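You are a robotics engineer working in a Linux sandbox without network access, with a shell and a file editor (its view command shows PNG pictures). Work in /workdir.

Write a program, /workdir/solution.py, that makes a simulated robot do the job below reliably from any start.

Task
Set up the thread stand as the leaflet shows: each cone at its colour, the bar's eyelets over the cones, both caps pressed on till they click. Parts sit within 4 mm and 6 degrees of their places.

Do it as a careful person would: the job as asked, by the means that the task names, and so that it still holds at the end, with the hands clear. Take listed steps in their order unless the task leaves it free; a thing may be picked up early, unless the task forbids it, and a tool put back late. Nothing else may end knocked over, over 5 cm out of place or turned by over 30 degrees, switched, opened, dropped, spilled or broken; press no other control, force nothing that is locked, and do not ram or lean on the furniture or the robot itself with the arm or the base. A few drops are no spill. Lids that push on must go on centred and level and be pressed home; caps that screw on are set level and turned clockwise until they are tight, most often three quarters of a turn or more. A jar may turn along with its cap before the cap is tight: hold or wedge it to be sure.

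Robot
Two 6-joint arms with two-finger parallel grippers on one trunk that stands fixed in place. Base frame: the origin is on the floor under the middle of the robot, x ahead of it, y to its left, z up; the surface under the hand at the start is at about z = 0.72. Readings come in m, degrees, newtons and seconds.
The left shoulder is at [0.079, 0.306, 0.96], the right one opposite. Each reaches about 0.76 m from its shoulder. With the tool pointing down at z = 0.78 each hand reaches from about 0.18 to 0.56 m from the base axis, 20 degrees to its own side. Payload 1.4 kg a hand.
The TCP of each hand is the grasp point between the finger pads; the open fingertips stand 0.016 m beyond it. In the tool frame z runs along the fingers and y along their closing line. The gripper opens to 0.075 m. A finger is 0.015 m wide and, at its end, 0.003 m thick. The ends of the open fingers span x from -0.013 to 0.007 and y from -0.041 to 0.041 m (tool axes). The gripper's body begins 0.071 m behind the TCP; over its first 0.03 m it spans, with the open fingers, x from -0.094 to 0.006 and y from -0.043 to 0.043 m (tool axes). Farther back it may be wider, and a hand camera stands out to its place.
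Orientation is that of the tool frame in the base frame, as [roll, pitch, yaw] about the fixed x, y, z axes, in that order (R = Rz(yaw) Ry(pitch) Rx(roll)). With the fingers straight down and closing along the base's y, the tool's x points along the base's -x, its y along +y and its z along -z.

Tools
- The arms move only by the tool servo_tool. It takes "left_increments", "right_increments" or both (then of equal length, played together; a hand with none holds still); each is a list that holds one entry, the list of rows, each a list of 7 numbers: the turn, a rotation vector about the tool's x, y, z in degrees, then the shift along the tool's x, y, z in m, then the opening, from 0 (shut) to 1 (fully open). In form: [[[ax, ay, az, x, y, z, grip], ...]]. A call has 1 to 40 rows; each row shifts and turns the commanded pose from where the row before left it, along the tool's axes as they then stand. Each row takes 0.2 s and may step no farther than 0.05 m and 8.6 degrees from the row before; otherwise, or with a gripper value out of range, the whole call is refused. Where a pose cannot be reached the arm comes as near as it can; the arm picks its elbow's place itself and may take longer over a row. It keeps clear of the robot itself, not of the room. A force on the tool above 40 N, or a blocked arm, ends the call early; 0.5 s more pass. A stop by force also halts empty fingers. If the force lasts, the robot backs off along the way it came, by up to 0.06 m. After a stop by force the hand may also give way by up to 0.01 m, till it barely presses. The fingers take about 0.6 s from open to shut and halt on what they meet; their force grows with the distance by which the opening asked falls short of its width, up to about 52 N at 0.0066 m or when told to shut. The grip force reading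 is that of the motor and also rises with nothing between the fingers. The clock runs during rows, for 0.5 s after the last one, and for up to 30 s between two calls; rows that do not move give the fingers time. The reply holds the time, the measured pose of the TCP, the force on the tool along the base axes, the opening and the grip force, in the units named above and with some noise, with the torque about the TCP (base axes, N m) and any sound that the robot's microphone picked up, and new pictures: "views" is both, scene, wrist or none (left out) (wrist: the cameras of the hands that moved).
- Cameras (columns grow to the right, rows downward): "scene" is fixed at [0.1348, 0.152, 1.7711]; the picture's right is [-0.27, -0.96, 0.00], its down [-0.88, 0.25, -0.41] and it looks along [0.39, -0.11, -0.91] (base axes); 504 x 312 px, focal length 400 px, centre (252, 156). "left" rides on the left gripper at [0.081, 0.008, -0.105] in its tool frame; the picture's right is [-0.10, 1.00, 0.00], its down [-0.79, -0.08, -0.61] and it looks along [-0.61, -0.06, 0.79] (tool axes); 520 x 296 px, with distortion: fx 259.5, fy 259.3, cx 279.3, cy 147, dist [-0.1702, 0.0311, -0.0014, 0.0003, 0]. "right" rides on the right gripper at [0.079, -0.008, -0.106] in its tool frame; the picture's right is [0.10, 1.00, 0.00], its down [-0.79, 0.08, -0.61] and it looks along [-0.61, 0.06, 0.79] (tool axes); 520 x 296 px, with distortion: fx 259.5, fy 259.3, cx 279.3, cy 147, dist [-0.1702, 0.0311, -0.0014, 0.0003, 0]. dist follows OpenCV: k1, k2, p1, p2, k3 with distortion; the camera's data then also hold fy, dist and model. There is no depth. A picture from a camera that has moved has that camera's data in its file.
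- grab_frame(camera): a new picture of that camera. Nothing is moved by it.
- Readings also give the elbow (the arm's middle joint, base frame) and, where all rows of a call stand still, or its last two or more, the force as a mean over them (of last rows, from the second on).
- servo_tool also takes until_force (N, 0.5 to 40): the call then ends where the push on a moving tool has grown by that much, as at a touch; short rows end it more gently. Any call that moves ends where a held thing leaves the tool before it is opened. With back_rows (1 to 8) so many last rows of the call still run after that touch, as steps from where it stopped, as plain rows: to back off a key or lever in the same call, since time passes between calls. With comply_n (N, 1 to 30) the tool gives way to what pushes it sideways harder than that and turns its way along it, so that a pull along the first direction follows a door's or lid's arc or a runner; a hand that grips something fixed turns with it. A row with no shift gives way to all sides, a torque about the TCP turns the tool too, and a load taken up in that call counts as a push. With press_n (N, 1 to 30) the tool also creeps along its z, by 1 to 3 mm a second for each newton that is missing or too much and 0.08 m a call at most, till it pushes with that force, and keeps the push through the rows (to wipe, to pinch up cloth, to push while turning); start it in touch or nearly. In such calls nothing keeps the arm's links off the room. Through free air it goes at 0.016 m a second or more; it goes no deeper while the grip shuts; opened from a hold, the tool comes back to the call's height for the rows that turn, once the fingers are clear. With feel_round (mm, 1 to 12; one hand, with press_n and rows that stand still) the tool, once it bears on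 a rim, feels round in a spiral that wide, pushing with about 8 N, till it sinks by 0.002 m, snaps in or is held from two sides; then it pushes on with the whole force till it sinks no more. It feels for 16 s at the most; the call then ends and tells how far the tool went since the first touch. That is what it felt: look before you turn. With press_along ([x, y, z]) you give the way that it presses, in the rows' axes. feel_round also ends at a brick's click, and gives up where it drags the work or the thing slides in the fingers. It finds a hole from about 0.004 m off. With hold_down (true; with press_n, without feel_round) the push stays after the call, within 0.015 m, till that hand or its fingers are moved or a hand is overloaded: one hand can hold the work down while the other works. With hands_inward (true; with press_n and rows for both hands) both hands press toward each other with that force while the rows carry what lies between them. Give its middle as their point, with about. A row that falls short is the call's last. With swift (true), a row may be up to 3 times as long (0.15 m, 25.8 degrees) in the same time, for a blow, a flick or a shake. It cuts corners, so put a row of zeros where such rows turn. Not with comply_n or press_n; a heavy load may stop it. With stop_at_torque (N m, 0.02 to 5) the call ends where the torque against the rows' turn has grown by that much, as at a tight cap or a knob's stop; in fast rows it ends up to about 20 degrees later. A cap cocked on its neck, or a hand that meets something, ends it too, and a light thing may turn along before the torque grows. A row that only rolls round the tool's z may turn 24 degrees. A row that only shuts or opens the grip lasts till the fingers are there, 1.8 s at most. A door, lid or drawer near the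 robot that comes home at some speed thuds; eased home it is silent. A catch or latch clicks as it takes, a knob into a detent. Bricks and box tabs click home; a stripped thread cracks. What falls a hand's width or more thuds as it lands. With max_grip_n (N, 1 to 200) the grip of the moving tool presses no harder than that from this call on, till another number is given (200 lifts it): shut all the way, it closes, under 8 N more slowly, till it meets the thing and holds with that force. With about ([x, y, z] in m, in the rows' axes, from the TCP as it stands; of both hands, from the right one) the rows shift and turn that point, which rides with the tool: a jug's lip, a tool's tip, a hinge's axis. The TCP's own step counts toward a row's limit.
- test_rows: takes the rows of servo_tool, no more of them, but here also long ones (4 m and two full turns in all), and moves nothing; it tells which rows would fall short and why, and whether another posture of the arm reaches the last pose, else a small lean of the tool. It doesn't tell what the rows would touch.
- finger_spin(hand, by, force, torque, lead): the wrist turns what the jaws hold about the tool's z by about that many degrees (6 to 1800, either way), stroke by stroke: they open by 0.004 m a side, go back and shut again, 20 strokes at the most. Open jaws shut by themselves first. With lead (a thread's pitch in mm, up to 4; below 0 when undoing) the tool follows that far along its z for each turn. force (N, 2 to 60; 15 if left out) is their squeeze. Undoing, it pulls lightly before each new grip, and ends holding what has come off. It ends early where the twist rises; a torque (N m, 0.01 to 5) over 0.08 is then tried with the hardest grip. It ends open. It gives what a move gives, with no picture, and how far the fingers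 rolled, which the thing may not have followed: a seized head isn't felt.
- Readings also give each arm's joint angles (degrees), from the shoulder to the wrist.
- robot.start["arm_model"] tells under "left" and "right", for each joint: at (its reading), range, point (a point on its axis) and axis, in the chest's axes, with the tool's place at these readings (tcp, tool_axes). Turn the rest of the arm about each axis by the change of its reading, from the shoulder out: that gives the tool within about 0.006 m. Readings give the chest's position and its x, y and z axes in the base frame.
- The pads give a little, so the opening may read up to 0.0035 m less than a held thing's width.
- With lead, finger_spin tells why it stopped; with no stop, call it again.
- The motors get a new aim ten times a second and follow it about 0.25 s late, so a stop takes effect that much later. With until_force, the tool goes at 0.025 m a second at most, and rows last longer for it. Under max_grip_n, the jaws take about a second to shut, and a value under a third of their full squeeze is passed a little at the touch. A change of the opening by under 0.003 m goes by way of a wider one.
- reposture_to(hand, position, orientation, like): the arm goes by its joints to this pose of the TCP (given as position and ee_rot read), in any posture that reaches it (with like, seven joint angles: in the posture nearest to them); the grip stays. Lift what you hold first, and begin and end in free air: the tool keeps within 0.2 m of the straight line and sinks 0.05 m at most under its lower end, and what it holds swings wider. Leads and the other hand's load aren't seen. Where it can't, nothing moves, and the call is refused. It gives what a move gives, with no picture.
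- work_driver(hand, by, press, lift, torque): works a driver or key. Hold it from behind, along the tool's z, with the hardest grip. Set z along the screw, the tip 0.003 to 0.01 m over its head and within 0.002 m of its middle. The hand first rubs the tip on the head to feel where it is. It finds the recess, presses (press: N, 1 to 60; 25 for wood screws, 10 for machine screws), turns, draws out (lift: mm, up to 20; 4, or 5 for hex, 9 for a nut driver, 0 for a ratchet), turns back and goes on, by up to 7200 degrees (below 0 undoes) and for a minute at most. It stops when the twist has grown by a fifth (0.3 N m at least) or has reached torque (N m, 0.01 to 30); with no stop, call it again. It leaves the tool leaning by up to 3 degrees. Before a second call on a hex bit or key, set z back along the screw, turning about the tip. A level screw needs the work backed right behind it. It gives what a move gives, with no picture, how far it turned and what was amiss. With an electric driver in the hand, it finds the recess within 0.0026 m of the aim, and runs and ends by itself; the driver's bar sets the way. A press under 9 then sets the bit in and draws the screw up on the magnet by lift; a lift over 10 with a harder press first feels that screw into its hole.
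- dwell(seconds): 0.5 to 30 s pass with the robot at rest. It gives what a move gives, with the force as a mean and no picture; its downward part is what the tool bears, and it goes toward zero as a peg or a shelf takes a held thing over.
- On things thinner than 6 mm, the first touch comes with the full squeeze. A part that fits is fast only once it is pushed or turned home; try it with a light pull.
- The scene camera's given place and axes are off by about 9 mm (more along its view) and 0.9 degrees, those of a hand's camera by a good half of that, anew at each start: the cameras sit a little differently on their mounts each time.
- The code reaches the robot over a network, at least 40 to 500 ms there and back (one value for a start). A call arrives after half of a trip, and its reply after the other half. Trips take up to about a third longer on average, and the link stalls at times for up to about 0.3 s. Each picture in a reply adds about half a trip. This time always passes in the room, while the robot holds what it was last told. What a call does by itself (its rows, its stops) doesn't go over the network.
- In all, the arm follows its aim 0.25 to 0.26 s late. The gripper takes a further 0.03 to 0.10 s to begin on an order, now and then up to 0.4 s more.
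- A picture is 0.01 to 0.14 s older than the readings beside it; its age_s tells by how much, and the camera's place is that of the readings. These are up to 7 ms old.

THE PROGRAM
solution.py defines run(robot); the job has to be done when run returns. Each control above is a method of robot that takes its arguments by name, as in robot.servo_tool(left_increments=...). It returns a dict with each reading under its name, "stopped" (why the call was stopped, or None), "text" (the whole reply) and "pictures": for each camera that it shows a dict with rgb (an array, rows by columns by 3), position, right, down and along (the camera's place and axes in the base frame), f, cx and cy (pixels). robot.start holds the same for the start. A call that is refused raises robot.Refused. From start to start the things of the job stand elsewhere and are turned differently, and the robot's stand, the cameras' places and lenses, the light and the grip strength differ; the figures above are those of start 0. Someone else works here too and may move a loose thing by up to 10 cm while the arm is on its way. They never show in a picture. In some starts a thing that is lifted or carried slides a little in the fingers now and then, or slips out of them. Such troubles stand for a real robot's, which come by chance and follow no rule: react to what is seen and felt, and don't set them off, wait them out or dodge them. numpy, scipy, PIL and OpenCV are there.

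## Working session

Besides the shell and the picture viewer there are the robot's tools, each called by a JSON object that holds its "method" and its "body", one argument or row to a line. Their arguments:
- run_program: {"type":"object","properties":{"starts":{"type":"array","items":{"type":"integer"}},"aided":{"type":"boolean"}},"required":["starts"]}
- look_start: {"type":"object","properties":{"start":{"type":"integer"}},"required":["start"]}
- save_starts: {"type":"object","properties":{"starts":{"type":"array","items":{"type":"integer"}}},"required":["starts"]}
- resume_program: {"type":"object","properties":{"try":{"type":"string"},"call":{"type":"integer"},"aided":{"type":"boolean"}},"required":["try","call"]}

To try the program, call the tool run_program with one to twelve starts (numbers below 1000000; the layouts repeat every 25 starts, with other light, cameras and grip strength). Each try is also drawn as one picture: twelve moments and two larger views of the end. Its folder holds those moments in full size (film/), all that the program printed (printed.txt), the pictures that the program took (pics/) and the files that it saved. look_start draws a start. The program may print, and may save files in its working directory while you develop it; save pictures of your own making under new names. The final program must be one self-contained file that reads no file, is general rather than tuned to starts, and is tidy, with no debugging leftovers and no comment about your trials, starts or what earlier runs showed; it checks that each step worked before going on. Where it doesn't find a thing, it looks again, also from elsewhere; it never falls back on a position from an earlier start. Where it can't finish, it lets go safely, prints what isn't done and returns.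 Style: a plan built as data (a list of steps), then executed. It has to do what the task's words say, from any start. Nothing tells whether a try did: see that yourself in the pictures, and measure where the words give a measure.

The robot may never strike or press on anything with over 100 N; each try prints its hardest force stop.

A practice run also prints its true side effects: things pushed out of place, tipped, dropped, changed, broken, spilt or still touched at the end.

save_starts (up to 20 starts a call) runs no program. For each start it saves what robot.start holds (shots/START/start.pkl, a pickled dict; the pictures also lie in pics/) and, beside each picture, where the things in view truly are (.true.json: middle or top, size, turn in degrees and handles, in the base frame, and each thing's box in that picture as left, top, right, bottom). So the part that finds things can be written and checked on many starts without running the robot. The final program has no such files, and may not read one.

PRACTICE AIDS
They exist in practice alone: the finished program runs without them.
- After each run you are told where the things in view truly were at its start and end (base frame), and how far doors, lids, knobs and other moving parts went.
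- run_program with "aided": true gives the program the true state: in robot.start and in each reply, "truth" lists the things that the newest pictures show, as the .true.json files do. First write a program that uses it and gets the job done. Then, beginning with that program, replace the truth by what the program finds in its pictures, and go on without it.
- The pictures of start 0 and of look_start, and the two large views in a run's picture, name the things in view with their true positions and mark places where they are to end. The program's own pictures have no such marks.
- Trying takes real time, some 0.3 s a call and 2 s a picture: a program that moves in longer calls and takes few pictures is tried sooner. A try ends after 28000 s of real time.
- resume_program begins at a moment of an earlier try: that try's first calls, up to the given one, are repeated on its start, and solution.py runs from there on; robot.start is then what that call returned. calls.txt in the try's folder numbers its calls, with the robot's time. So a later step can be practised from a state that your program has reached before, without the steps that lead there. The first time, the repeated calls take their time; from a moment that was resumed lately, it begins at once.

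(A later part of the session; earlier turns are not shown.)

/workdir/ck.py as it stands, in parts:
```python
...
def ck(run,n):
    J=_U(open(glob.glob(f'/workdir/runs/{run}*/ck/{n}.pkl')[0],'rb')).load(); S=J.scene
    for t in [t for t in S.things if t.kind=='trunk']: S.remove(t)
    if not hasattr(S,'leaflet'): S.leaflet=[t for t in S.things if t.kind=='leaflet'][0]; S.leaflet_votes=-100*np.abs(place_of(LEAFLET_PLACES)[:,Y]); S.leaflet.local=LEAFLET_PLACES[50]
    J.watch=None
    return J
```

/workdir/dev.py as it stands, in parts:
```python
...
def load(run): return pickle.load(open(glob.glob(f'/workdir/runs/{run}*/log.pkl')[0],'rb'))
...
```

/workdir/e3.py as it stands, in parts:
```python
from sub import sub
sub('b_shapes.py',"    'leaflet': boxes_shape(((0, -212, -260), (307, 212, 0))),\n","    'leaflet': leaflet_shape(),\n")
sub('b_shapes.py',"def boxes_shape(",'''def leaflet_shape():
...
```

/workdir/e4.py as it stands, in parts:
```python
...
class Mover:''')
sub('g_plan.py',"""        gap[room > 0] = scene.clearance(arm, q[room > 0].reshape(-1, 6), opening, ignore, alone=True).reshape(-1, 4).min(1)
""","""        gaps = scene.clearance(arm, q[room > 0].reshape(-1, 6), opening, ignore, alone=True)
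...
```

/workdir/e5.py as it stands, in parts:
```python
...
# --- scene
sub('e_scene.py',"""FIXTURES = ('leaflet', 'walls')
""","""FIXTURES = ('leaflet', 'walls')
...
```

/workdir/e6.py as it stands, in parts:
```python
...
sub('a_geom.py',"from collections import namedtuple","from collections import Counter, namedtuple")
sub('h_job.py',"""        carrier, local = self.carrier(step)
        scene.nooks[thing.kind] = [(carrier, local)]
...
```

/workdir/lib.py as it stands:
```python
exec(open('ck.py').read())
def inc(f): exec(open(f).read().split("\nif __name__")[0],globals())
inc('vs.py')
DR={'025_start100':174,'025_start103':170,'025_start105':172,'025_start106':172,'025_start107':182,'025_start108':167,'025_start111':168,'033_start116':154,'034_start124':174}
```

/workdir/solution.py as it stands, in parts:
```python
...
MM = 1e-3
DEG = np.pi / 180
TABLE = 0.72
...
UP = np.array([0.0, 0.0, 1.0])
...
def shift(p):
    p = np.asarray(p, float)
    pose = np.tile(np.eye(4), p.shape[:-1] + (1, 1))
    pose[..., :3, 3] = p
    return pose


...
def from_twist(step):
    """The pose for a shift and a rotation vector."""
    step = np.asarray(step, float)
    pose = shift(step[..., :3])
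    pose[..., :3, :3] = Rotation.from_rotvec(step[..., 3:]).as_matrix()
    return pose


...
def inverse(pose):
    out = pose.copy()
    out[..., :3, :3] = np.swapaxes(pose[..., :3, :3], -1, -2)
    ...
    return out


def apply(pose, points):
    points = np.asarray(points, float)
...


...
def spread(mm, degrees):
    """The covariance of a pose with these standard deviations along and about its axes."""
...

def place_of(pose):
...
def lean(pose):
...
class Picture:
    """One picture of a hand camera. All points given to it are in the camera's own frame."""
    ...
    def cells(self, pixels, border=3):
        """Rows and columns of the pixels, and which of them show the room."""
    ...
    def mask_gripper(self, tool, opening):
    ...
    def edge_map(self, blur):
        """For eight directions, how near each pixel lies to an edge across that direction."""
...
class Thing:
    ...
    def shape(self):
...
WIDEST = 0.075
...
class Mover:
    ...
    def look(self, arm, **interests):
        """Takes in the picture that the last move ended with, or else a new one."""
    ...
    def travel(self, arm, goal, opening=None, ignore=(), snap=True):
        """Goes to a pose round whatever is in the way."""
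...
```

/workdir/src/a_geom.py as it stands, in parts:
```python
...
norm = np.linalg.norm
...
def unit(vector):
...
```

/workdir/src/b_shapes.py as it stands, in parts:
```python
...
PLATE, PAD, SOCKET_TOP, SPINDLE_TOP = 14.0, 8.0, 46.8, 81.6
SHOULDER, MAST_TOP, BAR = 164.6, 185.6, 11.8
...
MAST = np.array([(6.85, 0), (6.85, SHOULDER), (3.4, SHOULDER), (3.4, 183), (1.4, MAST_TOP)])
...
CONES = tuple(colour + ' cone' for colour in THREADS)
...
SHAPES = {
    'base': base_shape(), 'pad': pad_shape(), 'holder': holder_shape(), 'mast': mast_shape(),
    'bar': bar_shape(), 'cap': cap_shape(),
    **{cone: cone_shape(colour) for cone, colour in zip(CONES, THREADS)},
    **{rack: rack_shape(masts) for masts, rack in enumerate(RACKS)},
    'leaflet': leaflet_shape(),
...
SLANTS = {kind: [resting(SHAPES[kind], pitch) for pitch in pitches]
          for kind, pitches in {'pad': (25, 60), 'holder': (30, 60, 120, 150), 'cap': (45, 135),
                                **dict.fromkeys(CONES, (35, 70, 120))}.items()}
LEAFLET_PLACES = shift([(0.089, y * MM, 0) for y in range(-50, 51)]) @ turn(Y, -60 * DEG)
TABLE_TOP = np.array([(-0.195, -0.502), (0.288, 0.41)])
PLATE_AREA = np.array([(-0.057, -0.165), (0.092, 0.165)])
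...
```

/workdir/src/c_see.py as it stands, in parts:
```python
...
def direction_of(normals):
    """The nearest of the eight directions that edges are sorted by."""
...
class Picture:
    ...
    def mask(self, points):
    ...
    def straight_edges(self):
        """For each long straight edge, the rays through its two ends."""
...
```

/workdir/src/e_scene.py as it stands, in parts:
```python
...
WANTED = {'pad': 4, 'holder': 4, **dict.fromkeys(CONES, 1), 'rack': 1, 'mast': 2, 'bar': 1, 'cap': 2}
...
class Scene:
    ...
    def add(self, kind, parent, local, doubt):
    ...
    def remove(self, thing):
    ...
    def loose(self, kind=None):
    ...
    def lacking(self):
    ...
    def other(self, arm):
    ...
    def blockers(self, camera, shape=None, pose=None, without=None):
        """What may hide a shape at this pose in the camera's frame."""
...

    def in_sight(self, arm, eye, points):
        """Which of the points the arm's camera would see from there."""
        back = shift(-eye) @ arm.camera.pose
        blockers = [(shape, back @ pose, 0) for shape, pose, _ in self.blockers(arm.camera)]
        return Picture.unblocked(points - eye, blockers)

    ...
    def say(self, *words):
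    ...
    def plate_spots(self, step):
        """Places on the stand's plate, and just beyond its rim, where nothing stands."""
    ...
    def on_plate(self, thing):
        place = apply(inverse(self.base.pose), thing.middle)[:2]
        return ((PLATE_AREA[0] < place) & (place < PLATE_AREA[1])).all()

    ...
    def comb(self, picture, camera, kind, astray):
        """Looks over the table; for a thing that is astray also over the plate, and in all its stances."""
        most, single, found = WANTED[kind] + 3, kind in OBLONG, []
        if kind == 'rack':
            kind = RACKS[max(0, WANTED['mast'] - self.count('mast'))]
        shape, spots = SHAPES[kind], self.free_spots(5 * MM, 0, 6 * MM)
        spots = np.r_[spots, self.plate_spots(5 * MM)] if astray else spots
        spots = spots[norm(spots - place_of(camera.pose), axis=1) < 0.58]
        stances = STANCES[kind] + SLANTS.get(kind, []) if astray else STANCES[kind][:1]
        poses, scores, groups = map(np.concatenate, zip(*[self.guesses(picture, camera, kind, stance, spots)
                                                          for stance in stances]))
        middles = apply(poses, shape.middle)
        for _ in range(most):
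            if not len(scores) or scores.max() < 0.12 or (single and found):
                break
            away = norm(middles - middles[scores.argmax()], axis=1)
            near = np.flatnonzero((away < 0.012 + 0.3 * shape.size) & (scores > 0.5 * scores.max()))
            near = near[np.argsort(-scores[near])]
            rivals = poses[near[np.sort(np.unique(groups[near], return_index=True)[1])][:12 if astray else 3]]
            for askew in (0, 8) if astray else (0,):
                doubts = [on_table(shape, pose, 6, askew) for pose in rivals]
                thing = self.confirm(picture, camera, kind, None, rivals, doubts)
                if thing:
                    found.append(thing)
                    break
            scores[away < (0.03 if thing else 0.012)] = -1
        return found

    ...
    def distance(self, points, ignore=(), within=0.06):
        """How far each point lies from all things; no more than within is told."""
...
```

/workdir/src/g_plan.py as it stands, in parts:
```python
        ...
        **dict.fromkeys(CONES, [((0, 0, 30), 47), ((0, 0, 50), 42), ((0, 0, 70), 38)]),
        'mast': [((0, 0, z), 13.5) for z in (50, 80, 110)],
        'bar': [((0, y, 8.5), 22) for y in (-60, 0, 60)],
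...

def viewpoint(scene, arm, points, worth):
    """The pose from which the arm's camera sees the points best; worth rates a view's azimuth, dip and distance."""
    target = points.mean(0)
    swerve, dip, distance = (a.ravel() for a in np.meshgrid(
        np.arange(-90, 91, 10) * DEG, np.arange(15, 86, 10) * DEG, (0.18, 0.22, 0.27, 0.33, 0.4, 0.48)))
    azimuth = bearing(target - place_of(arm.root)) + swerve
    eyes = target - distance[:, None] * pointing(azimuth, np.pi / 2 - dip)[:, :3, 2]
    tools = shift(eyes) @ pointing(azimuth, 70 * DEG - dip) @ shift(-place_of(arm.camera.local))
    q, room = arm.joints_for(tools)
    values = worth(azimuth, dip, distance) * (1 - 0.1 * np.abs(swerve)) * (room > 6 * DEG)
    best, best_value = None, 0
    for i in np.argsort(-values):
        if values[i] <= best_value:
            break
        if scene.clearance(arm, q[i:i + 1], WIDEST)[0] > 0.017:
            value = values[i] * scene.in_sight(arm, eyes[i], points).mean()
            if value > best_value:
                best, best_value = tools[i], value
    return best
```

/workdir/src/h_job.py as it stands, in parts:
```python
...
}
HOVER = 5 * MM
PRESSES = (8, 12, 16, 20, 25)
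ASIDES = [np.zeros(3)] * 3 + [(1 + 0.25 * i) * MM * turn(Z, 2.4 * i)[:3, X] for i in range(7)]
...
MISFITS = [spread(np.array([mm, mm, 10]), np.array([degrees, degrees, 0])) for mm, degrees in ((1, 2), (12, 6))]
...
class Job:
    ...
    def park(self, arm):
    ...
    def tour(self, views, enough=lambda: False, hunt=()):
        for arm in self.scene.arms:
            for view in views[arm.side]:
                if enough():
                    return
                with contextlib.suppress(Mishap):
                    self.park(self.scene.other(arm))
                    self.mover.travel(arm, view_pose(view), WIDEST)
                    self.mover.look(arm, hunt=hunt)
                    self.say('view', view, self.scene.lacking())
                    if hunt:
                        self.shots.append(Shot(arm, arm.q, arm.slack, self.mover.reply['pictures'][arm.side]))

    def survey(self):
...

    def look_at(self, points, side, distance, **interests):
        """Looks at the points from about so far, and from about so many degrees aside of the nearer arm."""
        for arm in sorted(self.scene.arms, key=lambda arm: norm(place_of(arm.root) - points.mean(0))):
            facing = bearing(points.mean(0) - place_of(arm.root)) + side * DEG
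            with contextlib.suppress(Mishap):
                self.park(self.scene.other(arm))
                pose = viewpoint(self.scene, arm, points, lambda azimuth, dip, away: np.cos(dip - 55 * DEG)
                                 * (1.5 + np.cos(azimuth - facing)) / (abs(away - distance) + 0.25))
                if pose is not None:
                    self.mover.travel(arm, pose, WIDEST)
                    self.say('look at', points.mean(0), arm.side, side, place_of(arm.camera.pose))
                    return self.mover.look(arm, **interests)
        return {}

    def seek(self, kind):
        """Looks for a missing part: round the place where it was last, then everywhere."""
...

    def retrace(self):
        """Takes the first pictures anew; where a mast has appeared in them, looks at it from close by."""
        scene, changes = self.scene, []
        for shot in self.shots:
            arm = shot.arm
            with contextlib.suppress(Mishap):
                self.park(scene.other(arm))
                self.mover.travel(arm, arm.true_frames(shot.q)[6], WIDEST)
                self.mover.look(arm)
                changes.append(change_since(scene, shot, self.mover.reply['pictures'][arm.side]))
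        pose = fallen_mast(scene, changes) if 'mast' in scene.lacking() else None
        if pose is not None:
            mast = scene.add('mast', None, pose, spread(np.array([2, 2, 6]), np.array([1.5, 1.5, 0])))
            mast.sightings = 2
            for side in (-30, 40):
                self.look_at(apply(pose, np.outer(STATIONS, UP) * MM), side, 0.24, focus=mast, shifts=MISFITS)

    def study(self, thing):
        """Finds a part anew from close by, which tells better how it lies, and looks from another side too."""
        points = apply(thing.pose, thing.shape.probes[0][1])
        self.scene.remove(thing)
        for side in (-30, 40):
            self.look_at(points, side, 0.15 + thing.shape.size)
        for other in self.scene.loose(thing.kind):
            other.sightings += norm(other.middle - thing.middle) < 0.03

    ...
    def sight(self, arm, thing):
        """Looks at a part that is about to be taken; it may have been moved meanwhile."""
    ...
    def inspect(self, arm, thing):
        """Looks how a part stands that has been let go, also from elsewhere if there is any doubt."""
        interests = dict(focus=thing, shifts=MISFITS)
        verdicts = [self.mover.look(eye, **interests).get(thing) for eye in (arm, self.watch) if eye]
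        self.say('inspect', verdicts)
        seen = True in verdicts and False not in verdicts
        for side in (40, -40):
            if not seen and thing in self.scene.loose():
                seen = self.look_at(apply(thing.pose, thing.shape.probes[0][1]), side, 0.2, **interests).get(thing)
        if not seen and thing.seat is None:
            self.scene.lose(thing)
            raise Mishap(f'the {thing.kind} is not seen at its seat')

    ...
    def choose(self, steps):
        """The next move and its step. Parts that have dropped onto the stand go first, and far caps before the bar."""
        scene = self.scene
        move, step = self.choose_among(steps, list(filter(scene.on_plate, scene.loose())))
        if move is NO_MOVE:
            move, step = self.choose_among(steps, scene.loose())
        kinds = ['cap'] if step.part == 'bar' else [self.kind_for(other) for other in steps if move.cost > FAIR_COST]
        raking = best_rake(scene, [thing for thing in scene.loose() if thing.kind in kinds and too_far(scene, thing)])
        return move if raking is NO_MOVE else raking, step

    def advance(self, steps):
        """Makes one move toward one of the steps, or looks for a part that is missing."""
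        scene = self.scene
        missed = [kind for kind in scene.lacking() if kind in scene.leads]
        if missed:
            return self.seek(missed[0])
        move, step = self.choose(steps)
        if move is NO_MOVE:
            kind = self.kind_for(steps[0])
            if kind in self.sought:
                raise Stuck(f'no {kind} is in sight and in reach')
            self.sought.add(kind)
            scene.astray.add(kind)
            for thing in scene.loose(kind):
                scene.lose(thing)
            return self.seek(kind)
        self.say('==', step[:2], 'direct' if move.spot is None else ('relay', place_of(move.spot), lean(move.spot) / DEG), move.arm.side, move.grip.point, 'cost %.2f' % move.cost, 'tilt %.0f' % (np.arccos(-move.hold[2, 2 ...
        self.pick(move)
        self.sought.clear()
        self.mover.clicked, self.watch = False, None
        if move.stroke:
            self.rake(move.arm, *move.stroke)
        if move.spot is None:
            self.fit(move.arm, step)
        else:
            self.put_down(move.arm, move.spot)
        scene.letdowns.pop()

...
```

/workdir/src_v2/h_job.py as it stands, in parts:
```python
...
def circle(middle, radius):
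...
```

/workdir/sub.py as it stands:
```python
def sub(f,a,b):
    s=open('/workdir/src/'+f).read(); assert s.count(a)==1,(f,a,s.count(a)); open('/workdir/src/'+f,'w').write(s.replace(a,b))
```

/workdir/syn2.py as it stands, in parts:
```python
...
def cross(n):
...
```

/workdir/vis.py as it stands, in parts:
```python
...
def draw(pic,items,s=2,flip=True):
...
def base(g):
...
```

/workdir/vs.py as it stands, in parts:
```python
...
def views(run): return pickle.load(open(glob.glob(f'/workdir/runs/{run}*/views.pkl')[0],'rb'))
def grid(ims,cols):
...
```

View /workdir/v/a.png

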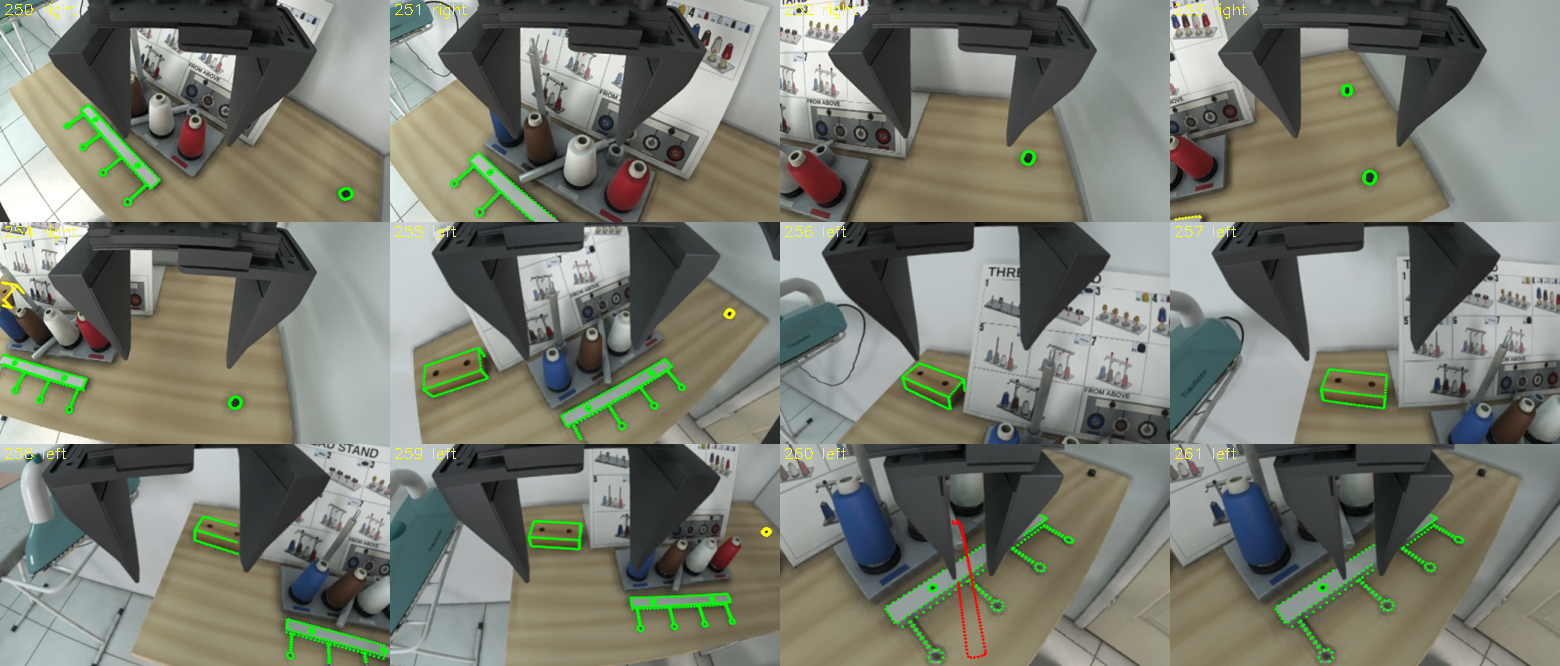

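```bash
cd /workdir && cat > src/e_zfallen.py <<'E'


# ---------------------------------------------------------------- finding a fallen mast

# Bare steel has no colour of its own, and many edges in the room look like a mast's. So a fallen mast is sought
# among the edges that an earlier picture from the same place doesn't have.
Shot = namedtuple('Shot', 'arm tool camera picture')
STATIONS = np.r_[np.linspace(6, 158, 12), 169, 175, 181]  # along the mast, in mm


def shot_of(scene, arm, data):
    """The arm's newest picture, with the known parts masked."""
    picture = Picture(data)
    for thing in scene.things:
        if thing.kind in WANTED:
            picture.mask(apply(inverse(arm.camera.pose) @ thing.pose, thing.shape.skin))
    picture.mask_gripper(inverse(arm.camera.local), arm.opening)
    return Shot(arm, arm.pose, arm.camera.pose, picture)


def flank_edges(shot, poses, blur):
    """For each station of masts at these poses: how strong the weaker of its two edges is, and if both are in sight."""
    poses, picture = inverse(shot.camera) @ poses, shot.picture
    axis = apply(poses, np.outer(STATIONS, UP) * MM)
    aside = unit(np.cross(poses[:, None, :3, Z], axis)) * np.interp(STATIONS, *MAST.T[::-1])[:, None] * MM
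    pixels = picture.pixels(np.array([axis + aside, axis - aside]))
    rows, columns, ok = picture.cells(pixels)
    return picture.edge_map(blur)[direction_of(pixels[0] - pixels[1]), rows, columns].min(0), ok.all(0)


def novelty(earlier, later, poses):
    """How much of a mast has appeared at each of the poses."""
    (before, known), (now, shown) = flank_edges(earlier, poses, 5), flank_edges(later, poses, 3)
    return ((np.maximum(now - before, 0) * known - 0.3 * np.maximum(0.5 - now, 0)) * shown).sum(1)


def masts_along(eye, rays, dice):
    """Poses of masts that run along the edge between two rays, with their lower end on the table or the stand."""
    ray, across = unit(rays.sum(0)), unit(np.cross(*rays))
    slope, along, aside, level = dice.uniform((-1.3, 0.01, -0.007, 0), (1.3, 0.165, 0.007, 1), (1000, 4)).T[..., None]
    axis = np.cos(slope) * unit(rays[1] - rays[0]) + np.sin(slope) * ray
    height = TABLE + SOCKET_TOP * MM * level ** 2 + along * axis[:, Z:] - MAST_TOP * MM * np.minimum(axis[:, Z:], 0)
    poses = shift(eye + (height - eye[Z]) / ray[Z] * ray + aside * across - along * axis)
    poses[:, :3, :3] = np.stack(np.broadcast_arrays(across, np.cross(axis, across), axis), 2)
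    return poses


def can_rest(scene, poses):
    """Which of the poses of a mast are over the table, inside nothing, and not on its pin."""
    axes = apply(poses, np.outer(STATIONS[::2], UP) * MM)
    middles = apply(inverse(scene.base.pose), axes.mean(1))[:, :2]
    free = (scene.distance(axes, within=0.01).min(1) > 2 * MM) & (axes[..., Z].min(1) > TABLE)
    return free & (lean(poses) < 125 * DEG) & ((TABLE_TOP[0] < middles) & (middles < TABLE_TOP[1])).all(1)


def fallen_mast(scene, pairs):
    """The pose of a mast that is in the later shot of each pair and not in the earlier one, or None."""
    dice, poses, middle = np.random.default_rng(3), [], shift(SHAPES['mast'].middle)
    for earlier, later in pairs:
        edges = later.picture.straight_edges() @ later.camera[:3, :3].T
        edges = edges[edges[..., Z].mean(1) < -0.2]
        for rays in (*edges, *edges[:, ::-1]):
            guesses = masts_along(place_of(later.camera), rays, dice)
            scores = novelty(earlier, later, guesses)
            poses += list(guesses[scores > max(0.5, np.percentile(scores, 85))])
    poses = np.reshape(poses, (-1, 4, 4))
    for size in (3, 3, 2, 1, 0.5, 0):
        poses = poses[can_rest(scene, poses)]
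        if not len(poses):
            return None
        scores = sum(novelty(*pair, poses) for pair in pairs)
        steps = dice.multivariate_normal(np.zeros(6), spread(np.array([1, 1, 4]), np.array([1, 1, 0])), 40) * size
        best, poses = poses[scores.argmax()], poses[np.argsort(-scores)[:100], None] @ middle
        poses = (poses @ from_twist(np.r_[np.zeros((1, 6)), steps]) @ inverse(middle)).reshape(-1, 4, 4)
    scene.say('fallen', apply(best, SHAPES['mast'].middle), best[:3, 2], scores.max(), np.array([novelty(*pair, best[None])[0] for pair in pairs]))
    return best if scores.max() > 4 else None
E
python - <<'E'
from sub import sub
sub('h_job.py',"""                    if hunt:
                        self.shots.append(Shot(arm, arm.q, arm.slack, self.mover.reply['pictures'][arm.side]))
""","")
sub('h_job.py',"""    def look_at(self, points, side, distance, **interests):
        \"\"\"Looks at the points from about so far, and from about so many degrees aside of the nearer arm.\"\"\"
        for arm""","""    def look_at(self, points, side, distance, focus=None):
        \"\"\"Looks at the points from about so far, and from about so many degrees aside of the nearer arm.\"\"\"
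        for arm""")
sub('h_job.py',"""                                 * (1.5 + np.cos(azimuth - facing)) / (abs(away - distance) + 0.25))
                if pose is not None:
                    self.mover.travel(arm, pose, WIDEST)
                    self.say('look at', points.mean(0), arm.side, side, place_of(arm.camera.pose))
                    return self.mover.look(arm, **interests)
        return {}
""","""                                 * (1.5 + np.cos(azimuth - facing)) / (abs(away - distance) + 0.25), focus)
                if pose is not None:
                    self.mover.travel(arm, pose, WIDEST)
                    self.say('look at', points.mean(0), arm.side, side, place_of(arm.camera.pose))
                    return arm, self.mover.look(arm, focus=focus, shifts=MISFITS).get(focus)
        return None, None

    def shot(self, arm):
        return shot_of(self.scene, arm, self.mover.reply['pictures'][arm.side])

    def keep_shots(self):
        \"\"\"Takes the pictures against which a mast that drops is found again.\"\"\"
        for x, y, side in LOOKOUTS:
            arm, _ = self.look_at(circle(apply(self.scene.base.pose, (x, y, 0.03)), 0.05), side, 0.4)
            if arm:
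                self.shots.append(self.shot(arm))
""")
s=open('src/h_job.py').read(); a=s.index('    def retrace(self):'); b=s.index('    def study(self')
s=s[:a]+'''    def retrace(self):
        """Takes the kept pictures anew; where a mast has appeared in them, looks at it from close by."""
        scene, pairs = self.scene, []
        for shot in self.shots:
            with contextlib.suppress(Mishap):
                self.park(scene.other(shot.arm))
                self.mover.travel(shot.arm, shot.tool, WIDEST)
                self.mover.look(shot.arm)
                pairs.append((shot, self.shot(shot.arm)))
        pose = fallen_mast(scene, pairs) if 'mast' in scene.lacking() else None
        if pose is not None:
            mast = scene.add('mast', None, pose, spread(np.array([2, 2, 6]), np.array([1.5, 1.5, 0])))
            mast.sightings = 2
            for side in (-30, 40):
                self.look_at(apply(pose, np.outer(STATIONS, UP) * MM), side, 0.24, mast)
                self.say('close', mast in scene.things, mast.misses, mast.middle, mast.pose[:3, 2])

'''+s[b:]
open('src/h_job.py','w').write(s)
sub('h_job.py',"""        interests = dict(focus=thing, shifts=MISFITS)
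        verdicts = [self.mover.look(eye, **interests).get(thing) for eye in (arm, self.watch) if eye]""","""        verdicts = [self.mover.look(eye, focus=thing, shifts=MISFITS).get(thing) for eye in (arm, self.watch) if eye]""")
sub('h_job.py',"seen = self.look_at(apply(thing.pose, thing.shape.probes[0][1]), side, 0.2, **interests).get(thing)","_, seen = self.look_at(apply(thing.pose, thing.shape.probes[0][1]), side, 0.2, thing)")
sub('h_job.py',"""HOVER = 5 * MM
""","""# Places in the stand's frame that are looked at before a mast is carried, and from how many degrees aside.
LOOKOUTS = [(0.03, 0.27, 0), (-0.05, 0.2, 30), (0.03, 0.12, -50), (0.02, 0.04, 0), (0.02, -0.08, 40), (-0.03, -0.1, 0)]
HOVER = 5 * MM
""")
sub('h_job.py',"""            return self.seek(missed[0])
""","""            return self.seek(missed[0])
        if steps[0].part == 'mast' and not self.shots:
            self.keep_shots()
""")
sub('g_plan.py',"def viewpoint(scene, arm, points, worth):","def viewpoint(scene, arm, points, worth, owner=None):")
sub('g_plan.py',"scene.in_sight(arm, eyes[i], points).mean()","scene.in_sight(arm, eyes[i], points, owner).mean()")
sub('e_scene.py',"""    def in_sight(self, arm, eye, points):
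        \"\"\"Which of the points the arm's camera would see from there.\"\"\"""","""    def in_sight(self, arm, eye, points, owner):
        \"\"\"Which of the points, which may lie in a thing that owns them, the arm's camera would see from there.\"\"\"""")
sub('e_scene.py',"for shape, pose, _ in self.blockers(arm.camera)]","for shape, pose, _ in self.blockers(arm.camera, without=owner)]")
sub('e_scene.py',"""        place = apply(inverse(self.base.pose), thing.middle)[:2]
        return ((PLATE_AREA[0] < place) & (place < PLATE_AREA[1])).all()""","""        places = apply(inverse(self.base.pose) @ thing.pose, thing.shape.hull)[:, :2]
        return ((PLATE_AREA[0] < places) & (places < PLATE_AREA[1])).all(1).any()""")
sub('g_plan.py',"'mast': [((0, 0, z), 13.5) for z in (50, 80, 110)],","'mast': [((0, 0, z), 13.5) for z in (10, 30, 55, 85, 115, 160)],")
sub('b_shapes.py',"'cap': (45, 135),\n","'cap': (45, 135),\n                                'bar': (-45, -18, 18, 45),\n")
E
grep -n "def plate_spots" -A 6 src/e_scene.py; python build.py final; cp final_v9.py solution.py
```

```text
263:    def plate_spots(self, step):
264-        """Places on the stand's plate, and just beyond its rim, where nothing stands."""
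265-        low, high = PLATE_AREA
266-        spots = apply(self.base.pose, np.mgrid[low[0]:high[0]:step, low[1]:high[1]:step, PLATE * MM:1].reshape(3, -1).T)
267-        return spots[self.distance(spots + 9 * MM * UP) > 6 * MM]
268-
269-    def on_plate(self, thing):
used once: []
long: []
```

```bash
cd /workdir && python - <<'E'
from sub import sub
sub('e_scene.py',"""    def plate_spots(self, step):
        \"\"\"Places on the stand's plate, and just beyond its rim, where nothing stands.\"\"\"
        low, high = PLATE_AREA
        spots = apply(self.base.pose, np.mgrid[low[0]:high[0]:step, low[1]:high[1]:step, PLATE * MM:1].reshape(3, -1).T)
""","""    def plate_spots(self, step, level):
        \"\"\"Places at this level over the stand's plate, and just beyond its rim, where nothing stands.\"\"\"
        low, high = PLATE_AREA
        spots = apply(self.base.pose, np.mgrid[low[0]:high[0]:step, low[1]:high[1]:step, level * MM:1].reshape(3, -1).T)
""")
sub('e_scene.py',"""        spots = np.r_[spots, self.plate_spots(5 * MM)] if astray else spots
""","""        for level in LEDGES.get(kind, (PLATE,)) if astray else ():
            spots = np.r_[spots, self.plate_spots(5 * MM, level)]
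""")
sub('e_scene.py',"""    def on_plate(self, thing):
""","""    def dropped_on_plate(self, thing):
""")
sub('e_scene.py',"return ((PLATE_AREA[0] < places) & (places < PLATE_AREA[1])).all(1).any()","return thing.kind in self.astray and ((PLATE_AREA[0] < places) & (places < PLATE_AREA[1])).all(1).any()")
sub('h_job.py',"scene.on_plate","scene.dropped_on_plate")
sub('b_shapes.py',"LEAFLET_PLACES =","LEDGES = {'bar': (PLATE, SOCKET_TOP, PLATE + PAD + 93.8)}  # it may also drop onto the sockets or the cones\nLEAFLET_PLACES =")
E
cat > t83.py <<'E'
exec(open('lib.py').read())
import resource
def vshot(v,things):
    p=Picture(v['data'])
    for k,P,*_ in things:
        if k in WANTED: p.mask(apply(inverse(v['camera'])@P,SHAPES[k].skin))
    p.mask_gripper(inverse(v['mount']),v['opening']); return Shot(None,None,v['camera'],p)
def truth(L,n,name='mast'):
    for i in range(n,0,-1):
        t=[(x['centre'],x.get('tilt')) for x in L[i][2].get('truth',[]) if x['name']==name]
        if t: return t
if __name__=='__main__':
  ims=[]
  for run,n in (('150',166),('153',168),('155',164),('156',172),('156',207),('159',203),('160',178),('160',246),('161',185),('161',256)):
    run='035_start'+run; V=views(run); L=load(run); J=ck(run,n); S=J.scene
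    for t in S.loose('mast'):
        if t.parent is None: S.remove(t)
    later=[v for v in V if n-10<v['n']<=n]
    pairs=[(vshot(a,V[10]['things']),vshot(b,b['things'])) for a,b in zip(V[:10],later)]
    S.say=lambda *w: print(run[-3:],n,*w[1:3],'%.1f'%w[3],w[4].round(0),end=' ')
    t0=time.time(); P=fallen_mast(S,pairs); print('%.0fs'%(time.time()-t0),resource.getrusage(0).ru_maxrss//1024,'MB\n    ',truth(L,n),flush=True)
    if P is not None:
        k=np.argsort([-novelty(*p,P[None])[0] for p in pairs])[0]; s=pairs[k][1]
        ims.append(draw(s.picture,[(SHAPES['mast'],inverse(s.camera)@P)],s=1,text='%s %d'%(run[-3:],n)))
  grid(ims,3)
E
python t83.py
```

```text
150 166 [0.63 0.08 0.81] [ 0.5  -0.12  0.86] 25.2 [1. 2. 6. 0. 1. 0. 2. 7. 6. 0.] 14s 356 MB
     [([0.622, 0.364, 0.817], 0), ([0.626, 0.082, 0.83], 47)]
153 168 [0.52 0.2  0.79] [-0.6  -0.02  0.8 ] 15.4 [ 0.  0.  0.  0.  0. 10.  1.  1.  2.  2.] 12s 442 MB
     [([0.596, 0.376, 0.817], 0), ([0.536, 0.072, 0.727], 90)]
155 164 [0.5  0.02 0.8 ] [-0.51 -0.51  0.7 ] 16.6 [11.  4.  1.  0.  0.  1.  0. -0. -0.  0.] 12s 457 MB
     [([0.637, 0.367, 0.817], 0), ([0.54, 0.075, 0.727], 90)]
156 172 [0.58 0.21 0.84] [-0.65  0.15  0.75] 11.5 [0. 0. 0. 0. 0. 0. 0. 5. 0. 7.] 11s 466 MB
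     [([0.682, 0.308, 0.817], 0), ([0.583, 0.205, 0.813], 0)]
156 207 [ 0.57 -0.05  0.83] [-0.01 -0.01  1.  ] 29.4 [3. 0. 9. 0. 0. 2. 6. 6. 3. 0.] 11s 471 MB
     [([0.563, 0.045, 0.827], 0), ([0.566, -0.055, 0.827], 0)]
159 203 [0.57 0.23 0.78] [-0.66  0.19  0.72] 22.2 [ 0.  0.  0.  0.  0.  2.  1. 14.  0.  6.] 11s 471 MB
     [([0.759, 0.42, 0.817], 0), ([0.636, 0.166, 0.727], 90)]
160 178 [0.56 0.24 0.81] [0.02 0.01 1.  ] 16.7 [0. 0. 0. 0. 0. 5. 4. 4. 0. 4.] 11s 471 MB
     [([0.597, 0.354, 0.817], 0), ([0.55, 0.245, 0.813], 0)]
160 246 [0.38 0.07 0.74] [ 0.75 -0.65 -0.07] 23.9 [2. 5. 0. 0. 2. 5. 0. 0. 5. 4.] 12s 472 MB
     [([0.513, 0.095, 0.827], 0), ([0.476, 0.008, 0.741], 90)]
161 185 [0.58 0.32 0.81] [-0.02  0.01  1.  ] 14.2 [0. 0. 0. 0. 0. 3. 2. 3. 3. 3.] 13s 473 MB
     [([0.594, 0.326, 0.813], 0), ([0.695, 0.307, 0.817], 0)]
161 256 [0.5  0.01 0.74] [-0.88  0.47 -0.01] 22.5 [ 1.  3. -0.  0.  3.  4.  3.  1.  4.  4.] 12s 473 MB
     [([0.522, 0.013, 0.741], 90), ([0.563, 0.095, 0.827], 0)]
```

View /workdir/v/a.png

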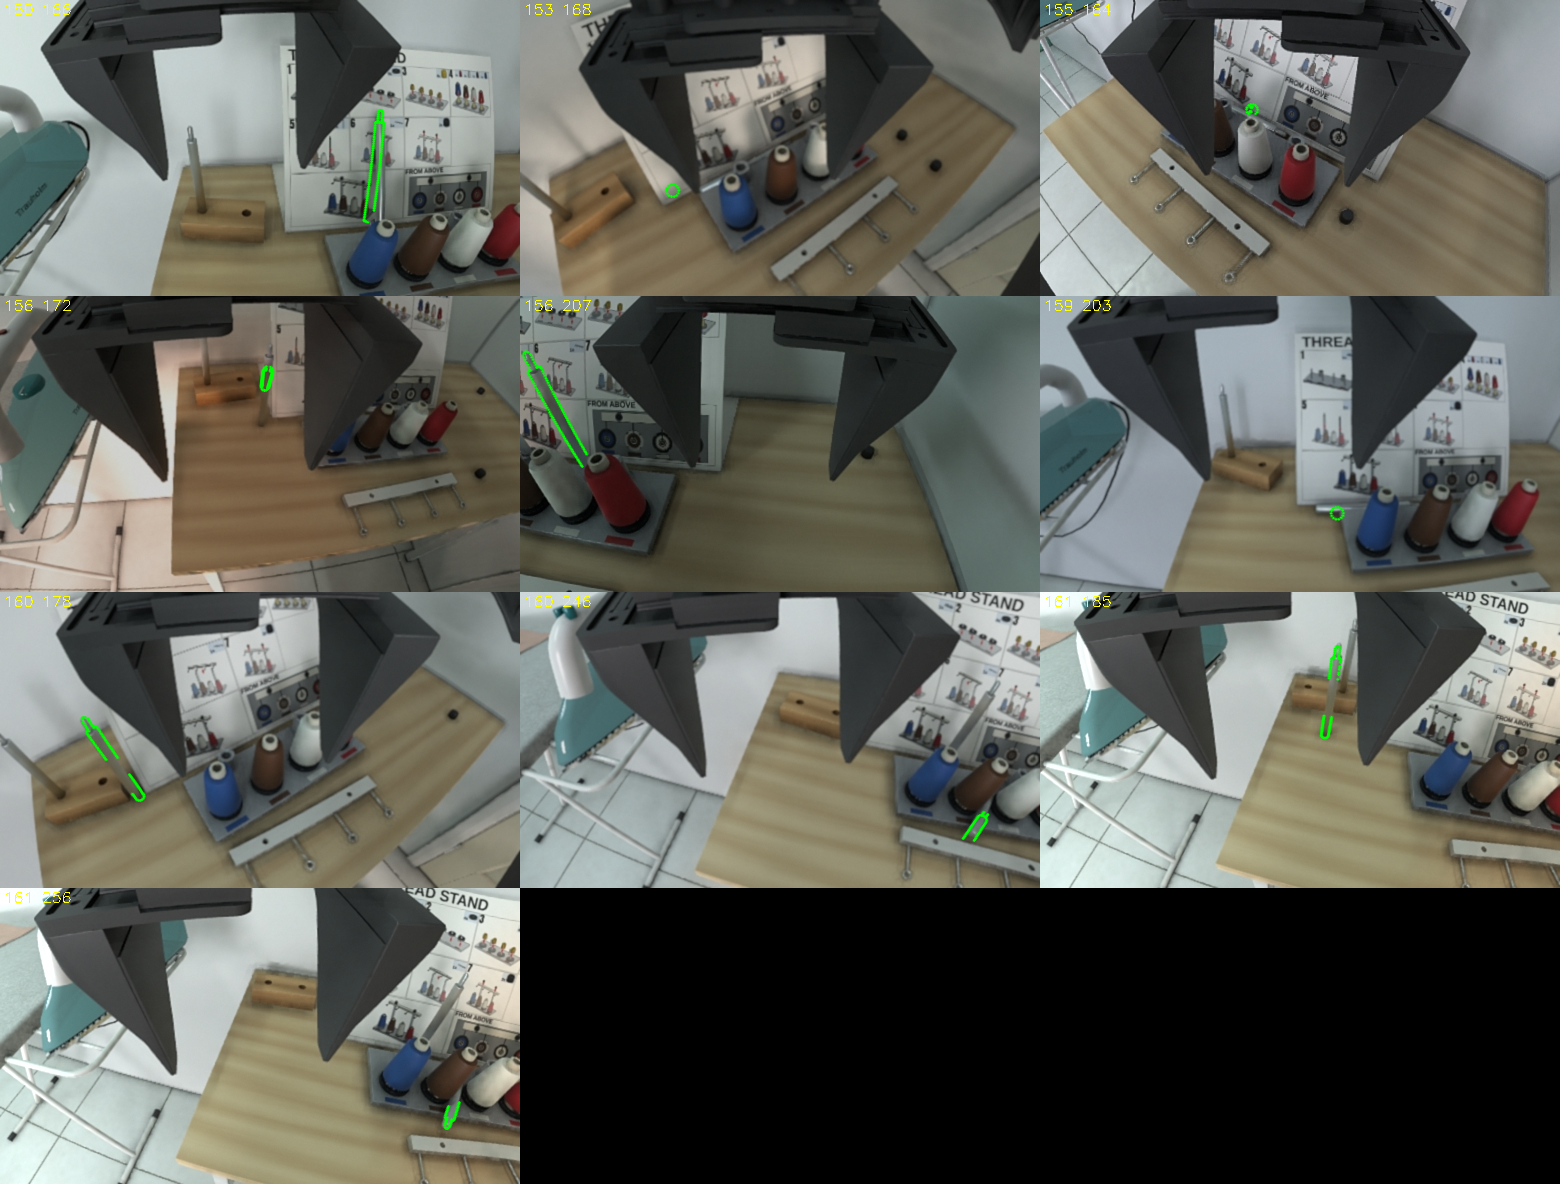

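```bash
cd /workdir && python - <<'E'
from sub import sub
sub('e_zfallen.py',"""    \"\"\"The arm's newest picture, with the known parts masked.\"\"\"""","""    \"\"\"The arm's newest picture, with the cones and the known masts masked.\"\"\"""")
sub('e_zfallen.py',"if thing.kind in WANTED:","if thing.kind in (*CONES, 'mast'):")
sub('e_zfallen.py',"""    return ((np.maximum(now - before, 0) * known - 0.3 * np.maximum(0.5 - now, 0)) * shown).sum(1)
""","""    sights = unit(apply(poses, SHAPES['mast'].middle) - place_of(later.camera))
    broadside = norm(np.cross(sights, poses[:, :3, Z]), axis=1)
    return broadside * ((np.maximum(now - before, 0) * known - 0.3 * np.maximum(0.5 - now, 0)) * shown).sum(1)
""")
sub('e_zfallen.py',"""    \"\"\"Which of the poses of a mast are over the table, inside nothing, and not on its pin.\"\"\"""","""    \"\"\"Which of the poses of a mast are over the table, inside nothing, and upright or propped on both halves.\"\"\"""")
sub('e_zfallen.py',"""    free = (scene.distance(axes, within=0.01).min(1) > 2 * MM) & (axes[..., Z].min(1) > TABLE)
    return free & (lean(poses) < 125 * DEG) & ((TABLE_TOP[0] < middles) & (middles < TABLE_TOP[1])).all(1)
""","""    gaps = np.minimum(scene.distance(axes, within=0.02), axes[..., Z] - TABLE)
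    lower, upper = gaps[:, :4].min(1), gaps[:, 4:].min(1)
    propped = (lower < 0.016) & ((upper < 0.016) | (lean(poses) < 5 * DEG))
    return propped & (gaps.min(1) > MM) & ((TABLE_TOP[0] < middles) & (middles < TABLE_TOP[1])).all(1)
""")
E
python t83.py
```

```text
150 166 [0.63 0.08 0.81] [ 0.51 -0.11  0.86] 25.4 [1. 2. 6. 0. 1. 0. 2. 7. 6. 0.] 14s 345 MB
     [([0.622, 0.364, 0.817], 0), ([0.626, 0.082, 0.83], 47)]
153 168 [0.6  0.02 0.83] [-0.43  0.32 -0.84] 22.9 [3. 4. 2. 0. 4. 4. 1. 3. 2. 0.] 11s 441 MB
     [([0.596, 0.376, 0.817], 0), ([0.536, 0.072, 0.727], 90)]
155 164 [0.54 0.11 0.74] [ 0.13 -0.99 -0.05] 7.7 [0. 2. 0. 0. 1. 1. 0. 1. 1. 1.] 12s 456 MB
     [([0.637, 0.367, 0.817], 0), ([0.54, 0.075, 0.727], 90)]
156 172 [0.62 0.2  0.8 ] [-0.53  0.26 -0.8 ] 8.3 [ 0.  0.  0.  0. -1.  1.  1.  3.  0.  4.] 12s 465 MB
     [([0.682, 0.308, 0.817], 0), ([0.583, 0.205, 0.813], 0)]
156 207 [ 0.57 -0.05  0.83] [ 0.   -0.01  1.  ] 25.0 [2. 0. 7. 0. 0. 2. 5. 6. 3. 1.] 11s 471 MB
     [([0.563, 0.045, 0.827], 0), ([0.566, -0.055, 0.827], 0)]
159 203 [0.6  0.16 0.77] [ 0.18  0.93 -0.32] 7.1 [0. 0. 0. 0. 0. 2. 1. 2. 0. 1.] 11s 471 MB
     [([0.759, 0.42, 0.817], 0), ([0.636, 0.166, 0.727], 90)]
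160 178 [0.56 0.24 0.81] [0.05 0.02 1.  ] 12.7 [0. 0. 0. 0. 0. 3. 3. 3. 0. 3.] 12s 471 MB
     [([0.597, 0.354, 0.817], 0), ([0.55, 0.245, 0.813], 0)]
160 246 [0.38 0.07 0.74] [ 0.76 -0.65 -0.09] 20.9 [2. 5. 0. 0. 2. 4. 0. 0. 4. 4.] 12s 472 MB
     [([0.513, 0.095, 0.827], 0), ([0.476, 0.008, 0.741], 90)]
161 185 [0.68 0.33 0.77] [-0.92  0.01 -0.39] 11.6 [ 0.  0.  0.  0. -0.  1.  0.  4.  3.  3.] 12s 472 MB
     [([0.594, 0.326, 0.813], 0), ([0.695, 0.307, 0.817], 0)]
161 256 [0.4  0.06 0.74] [ 0.84 -0.54 -0.02] 22.7 [3. 4. 1. 0. 3. 3. 0. 2. 4. 3.] 13s 472 MB
     [([0.522, 0.013, 0.741], 90), ([0.563, 0.095, 0.827], 0)]
```

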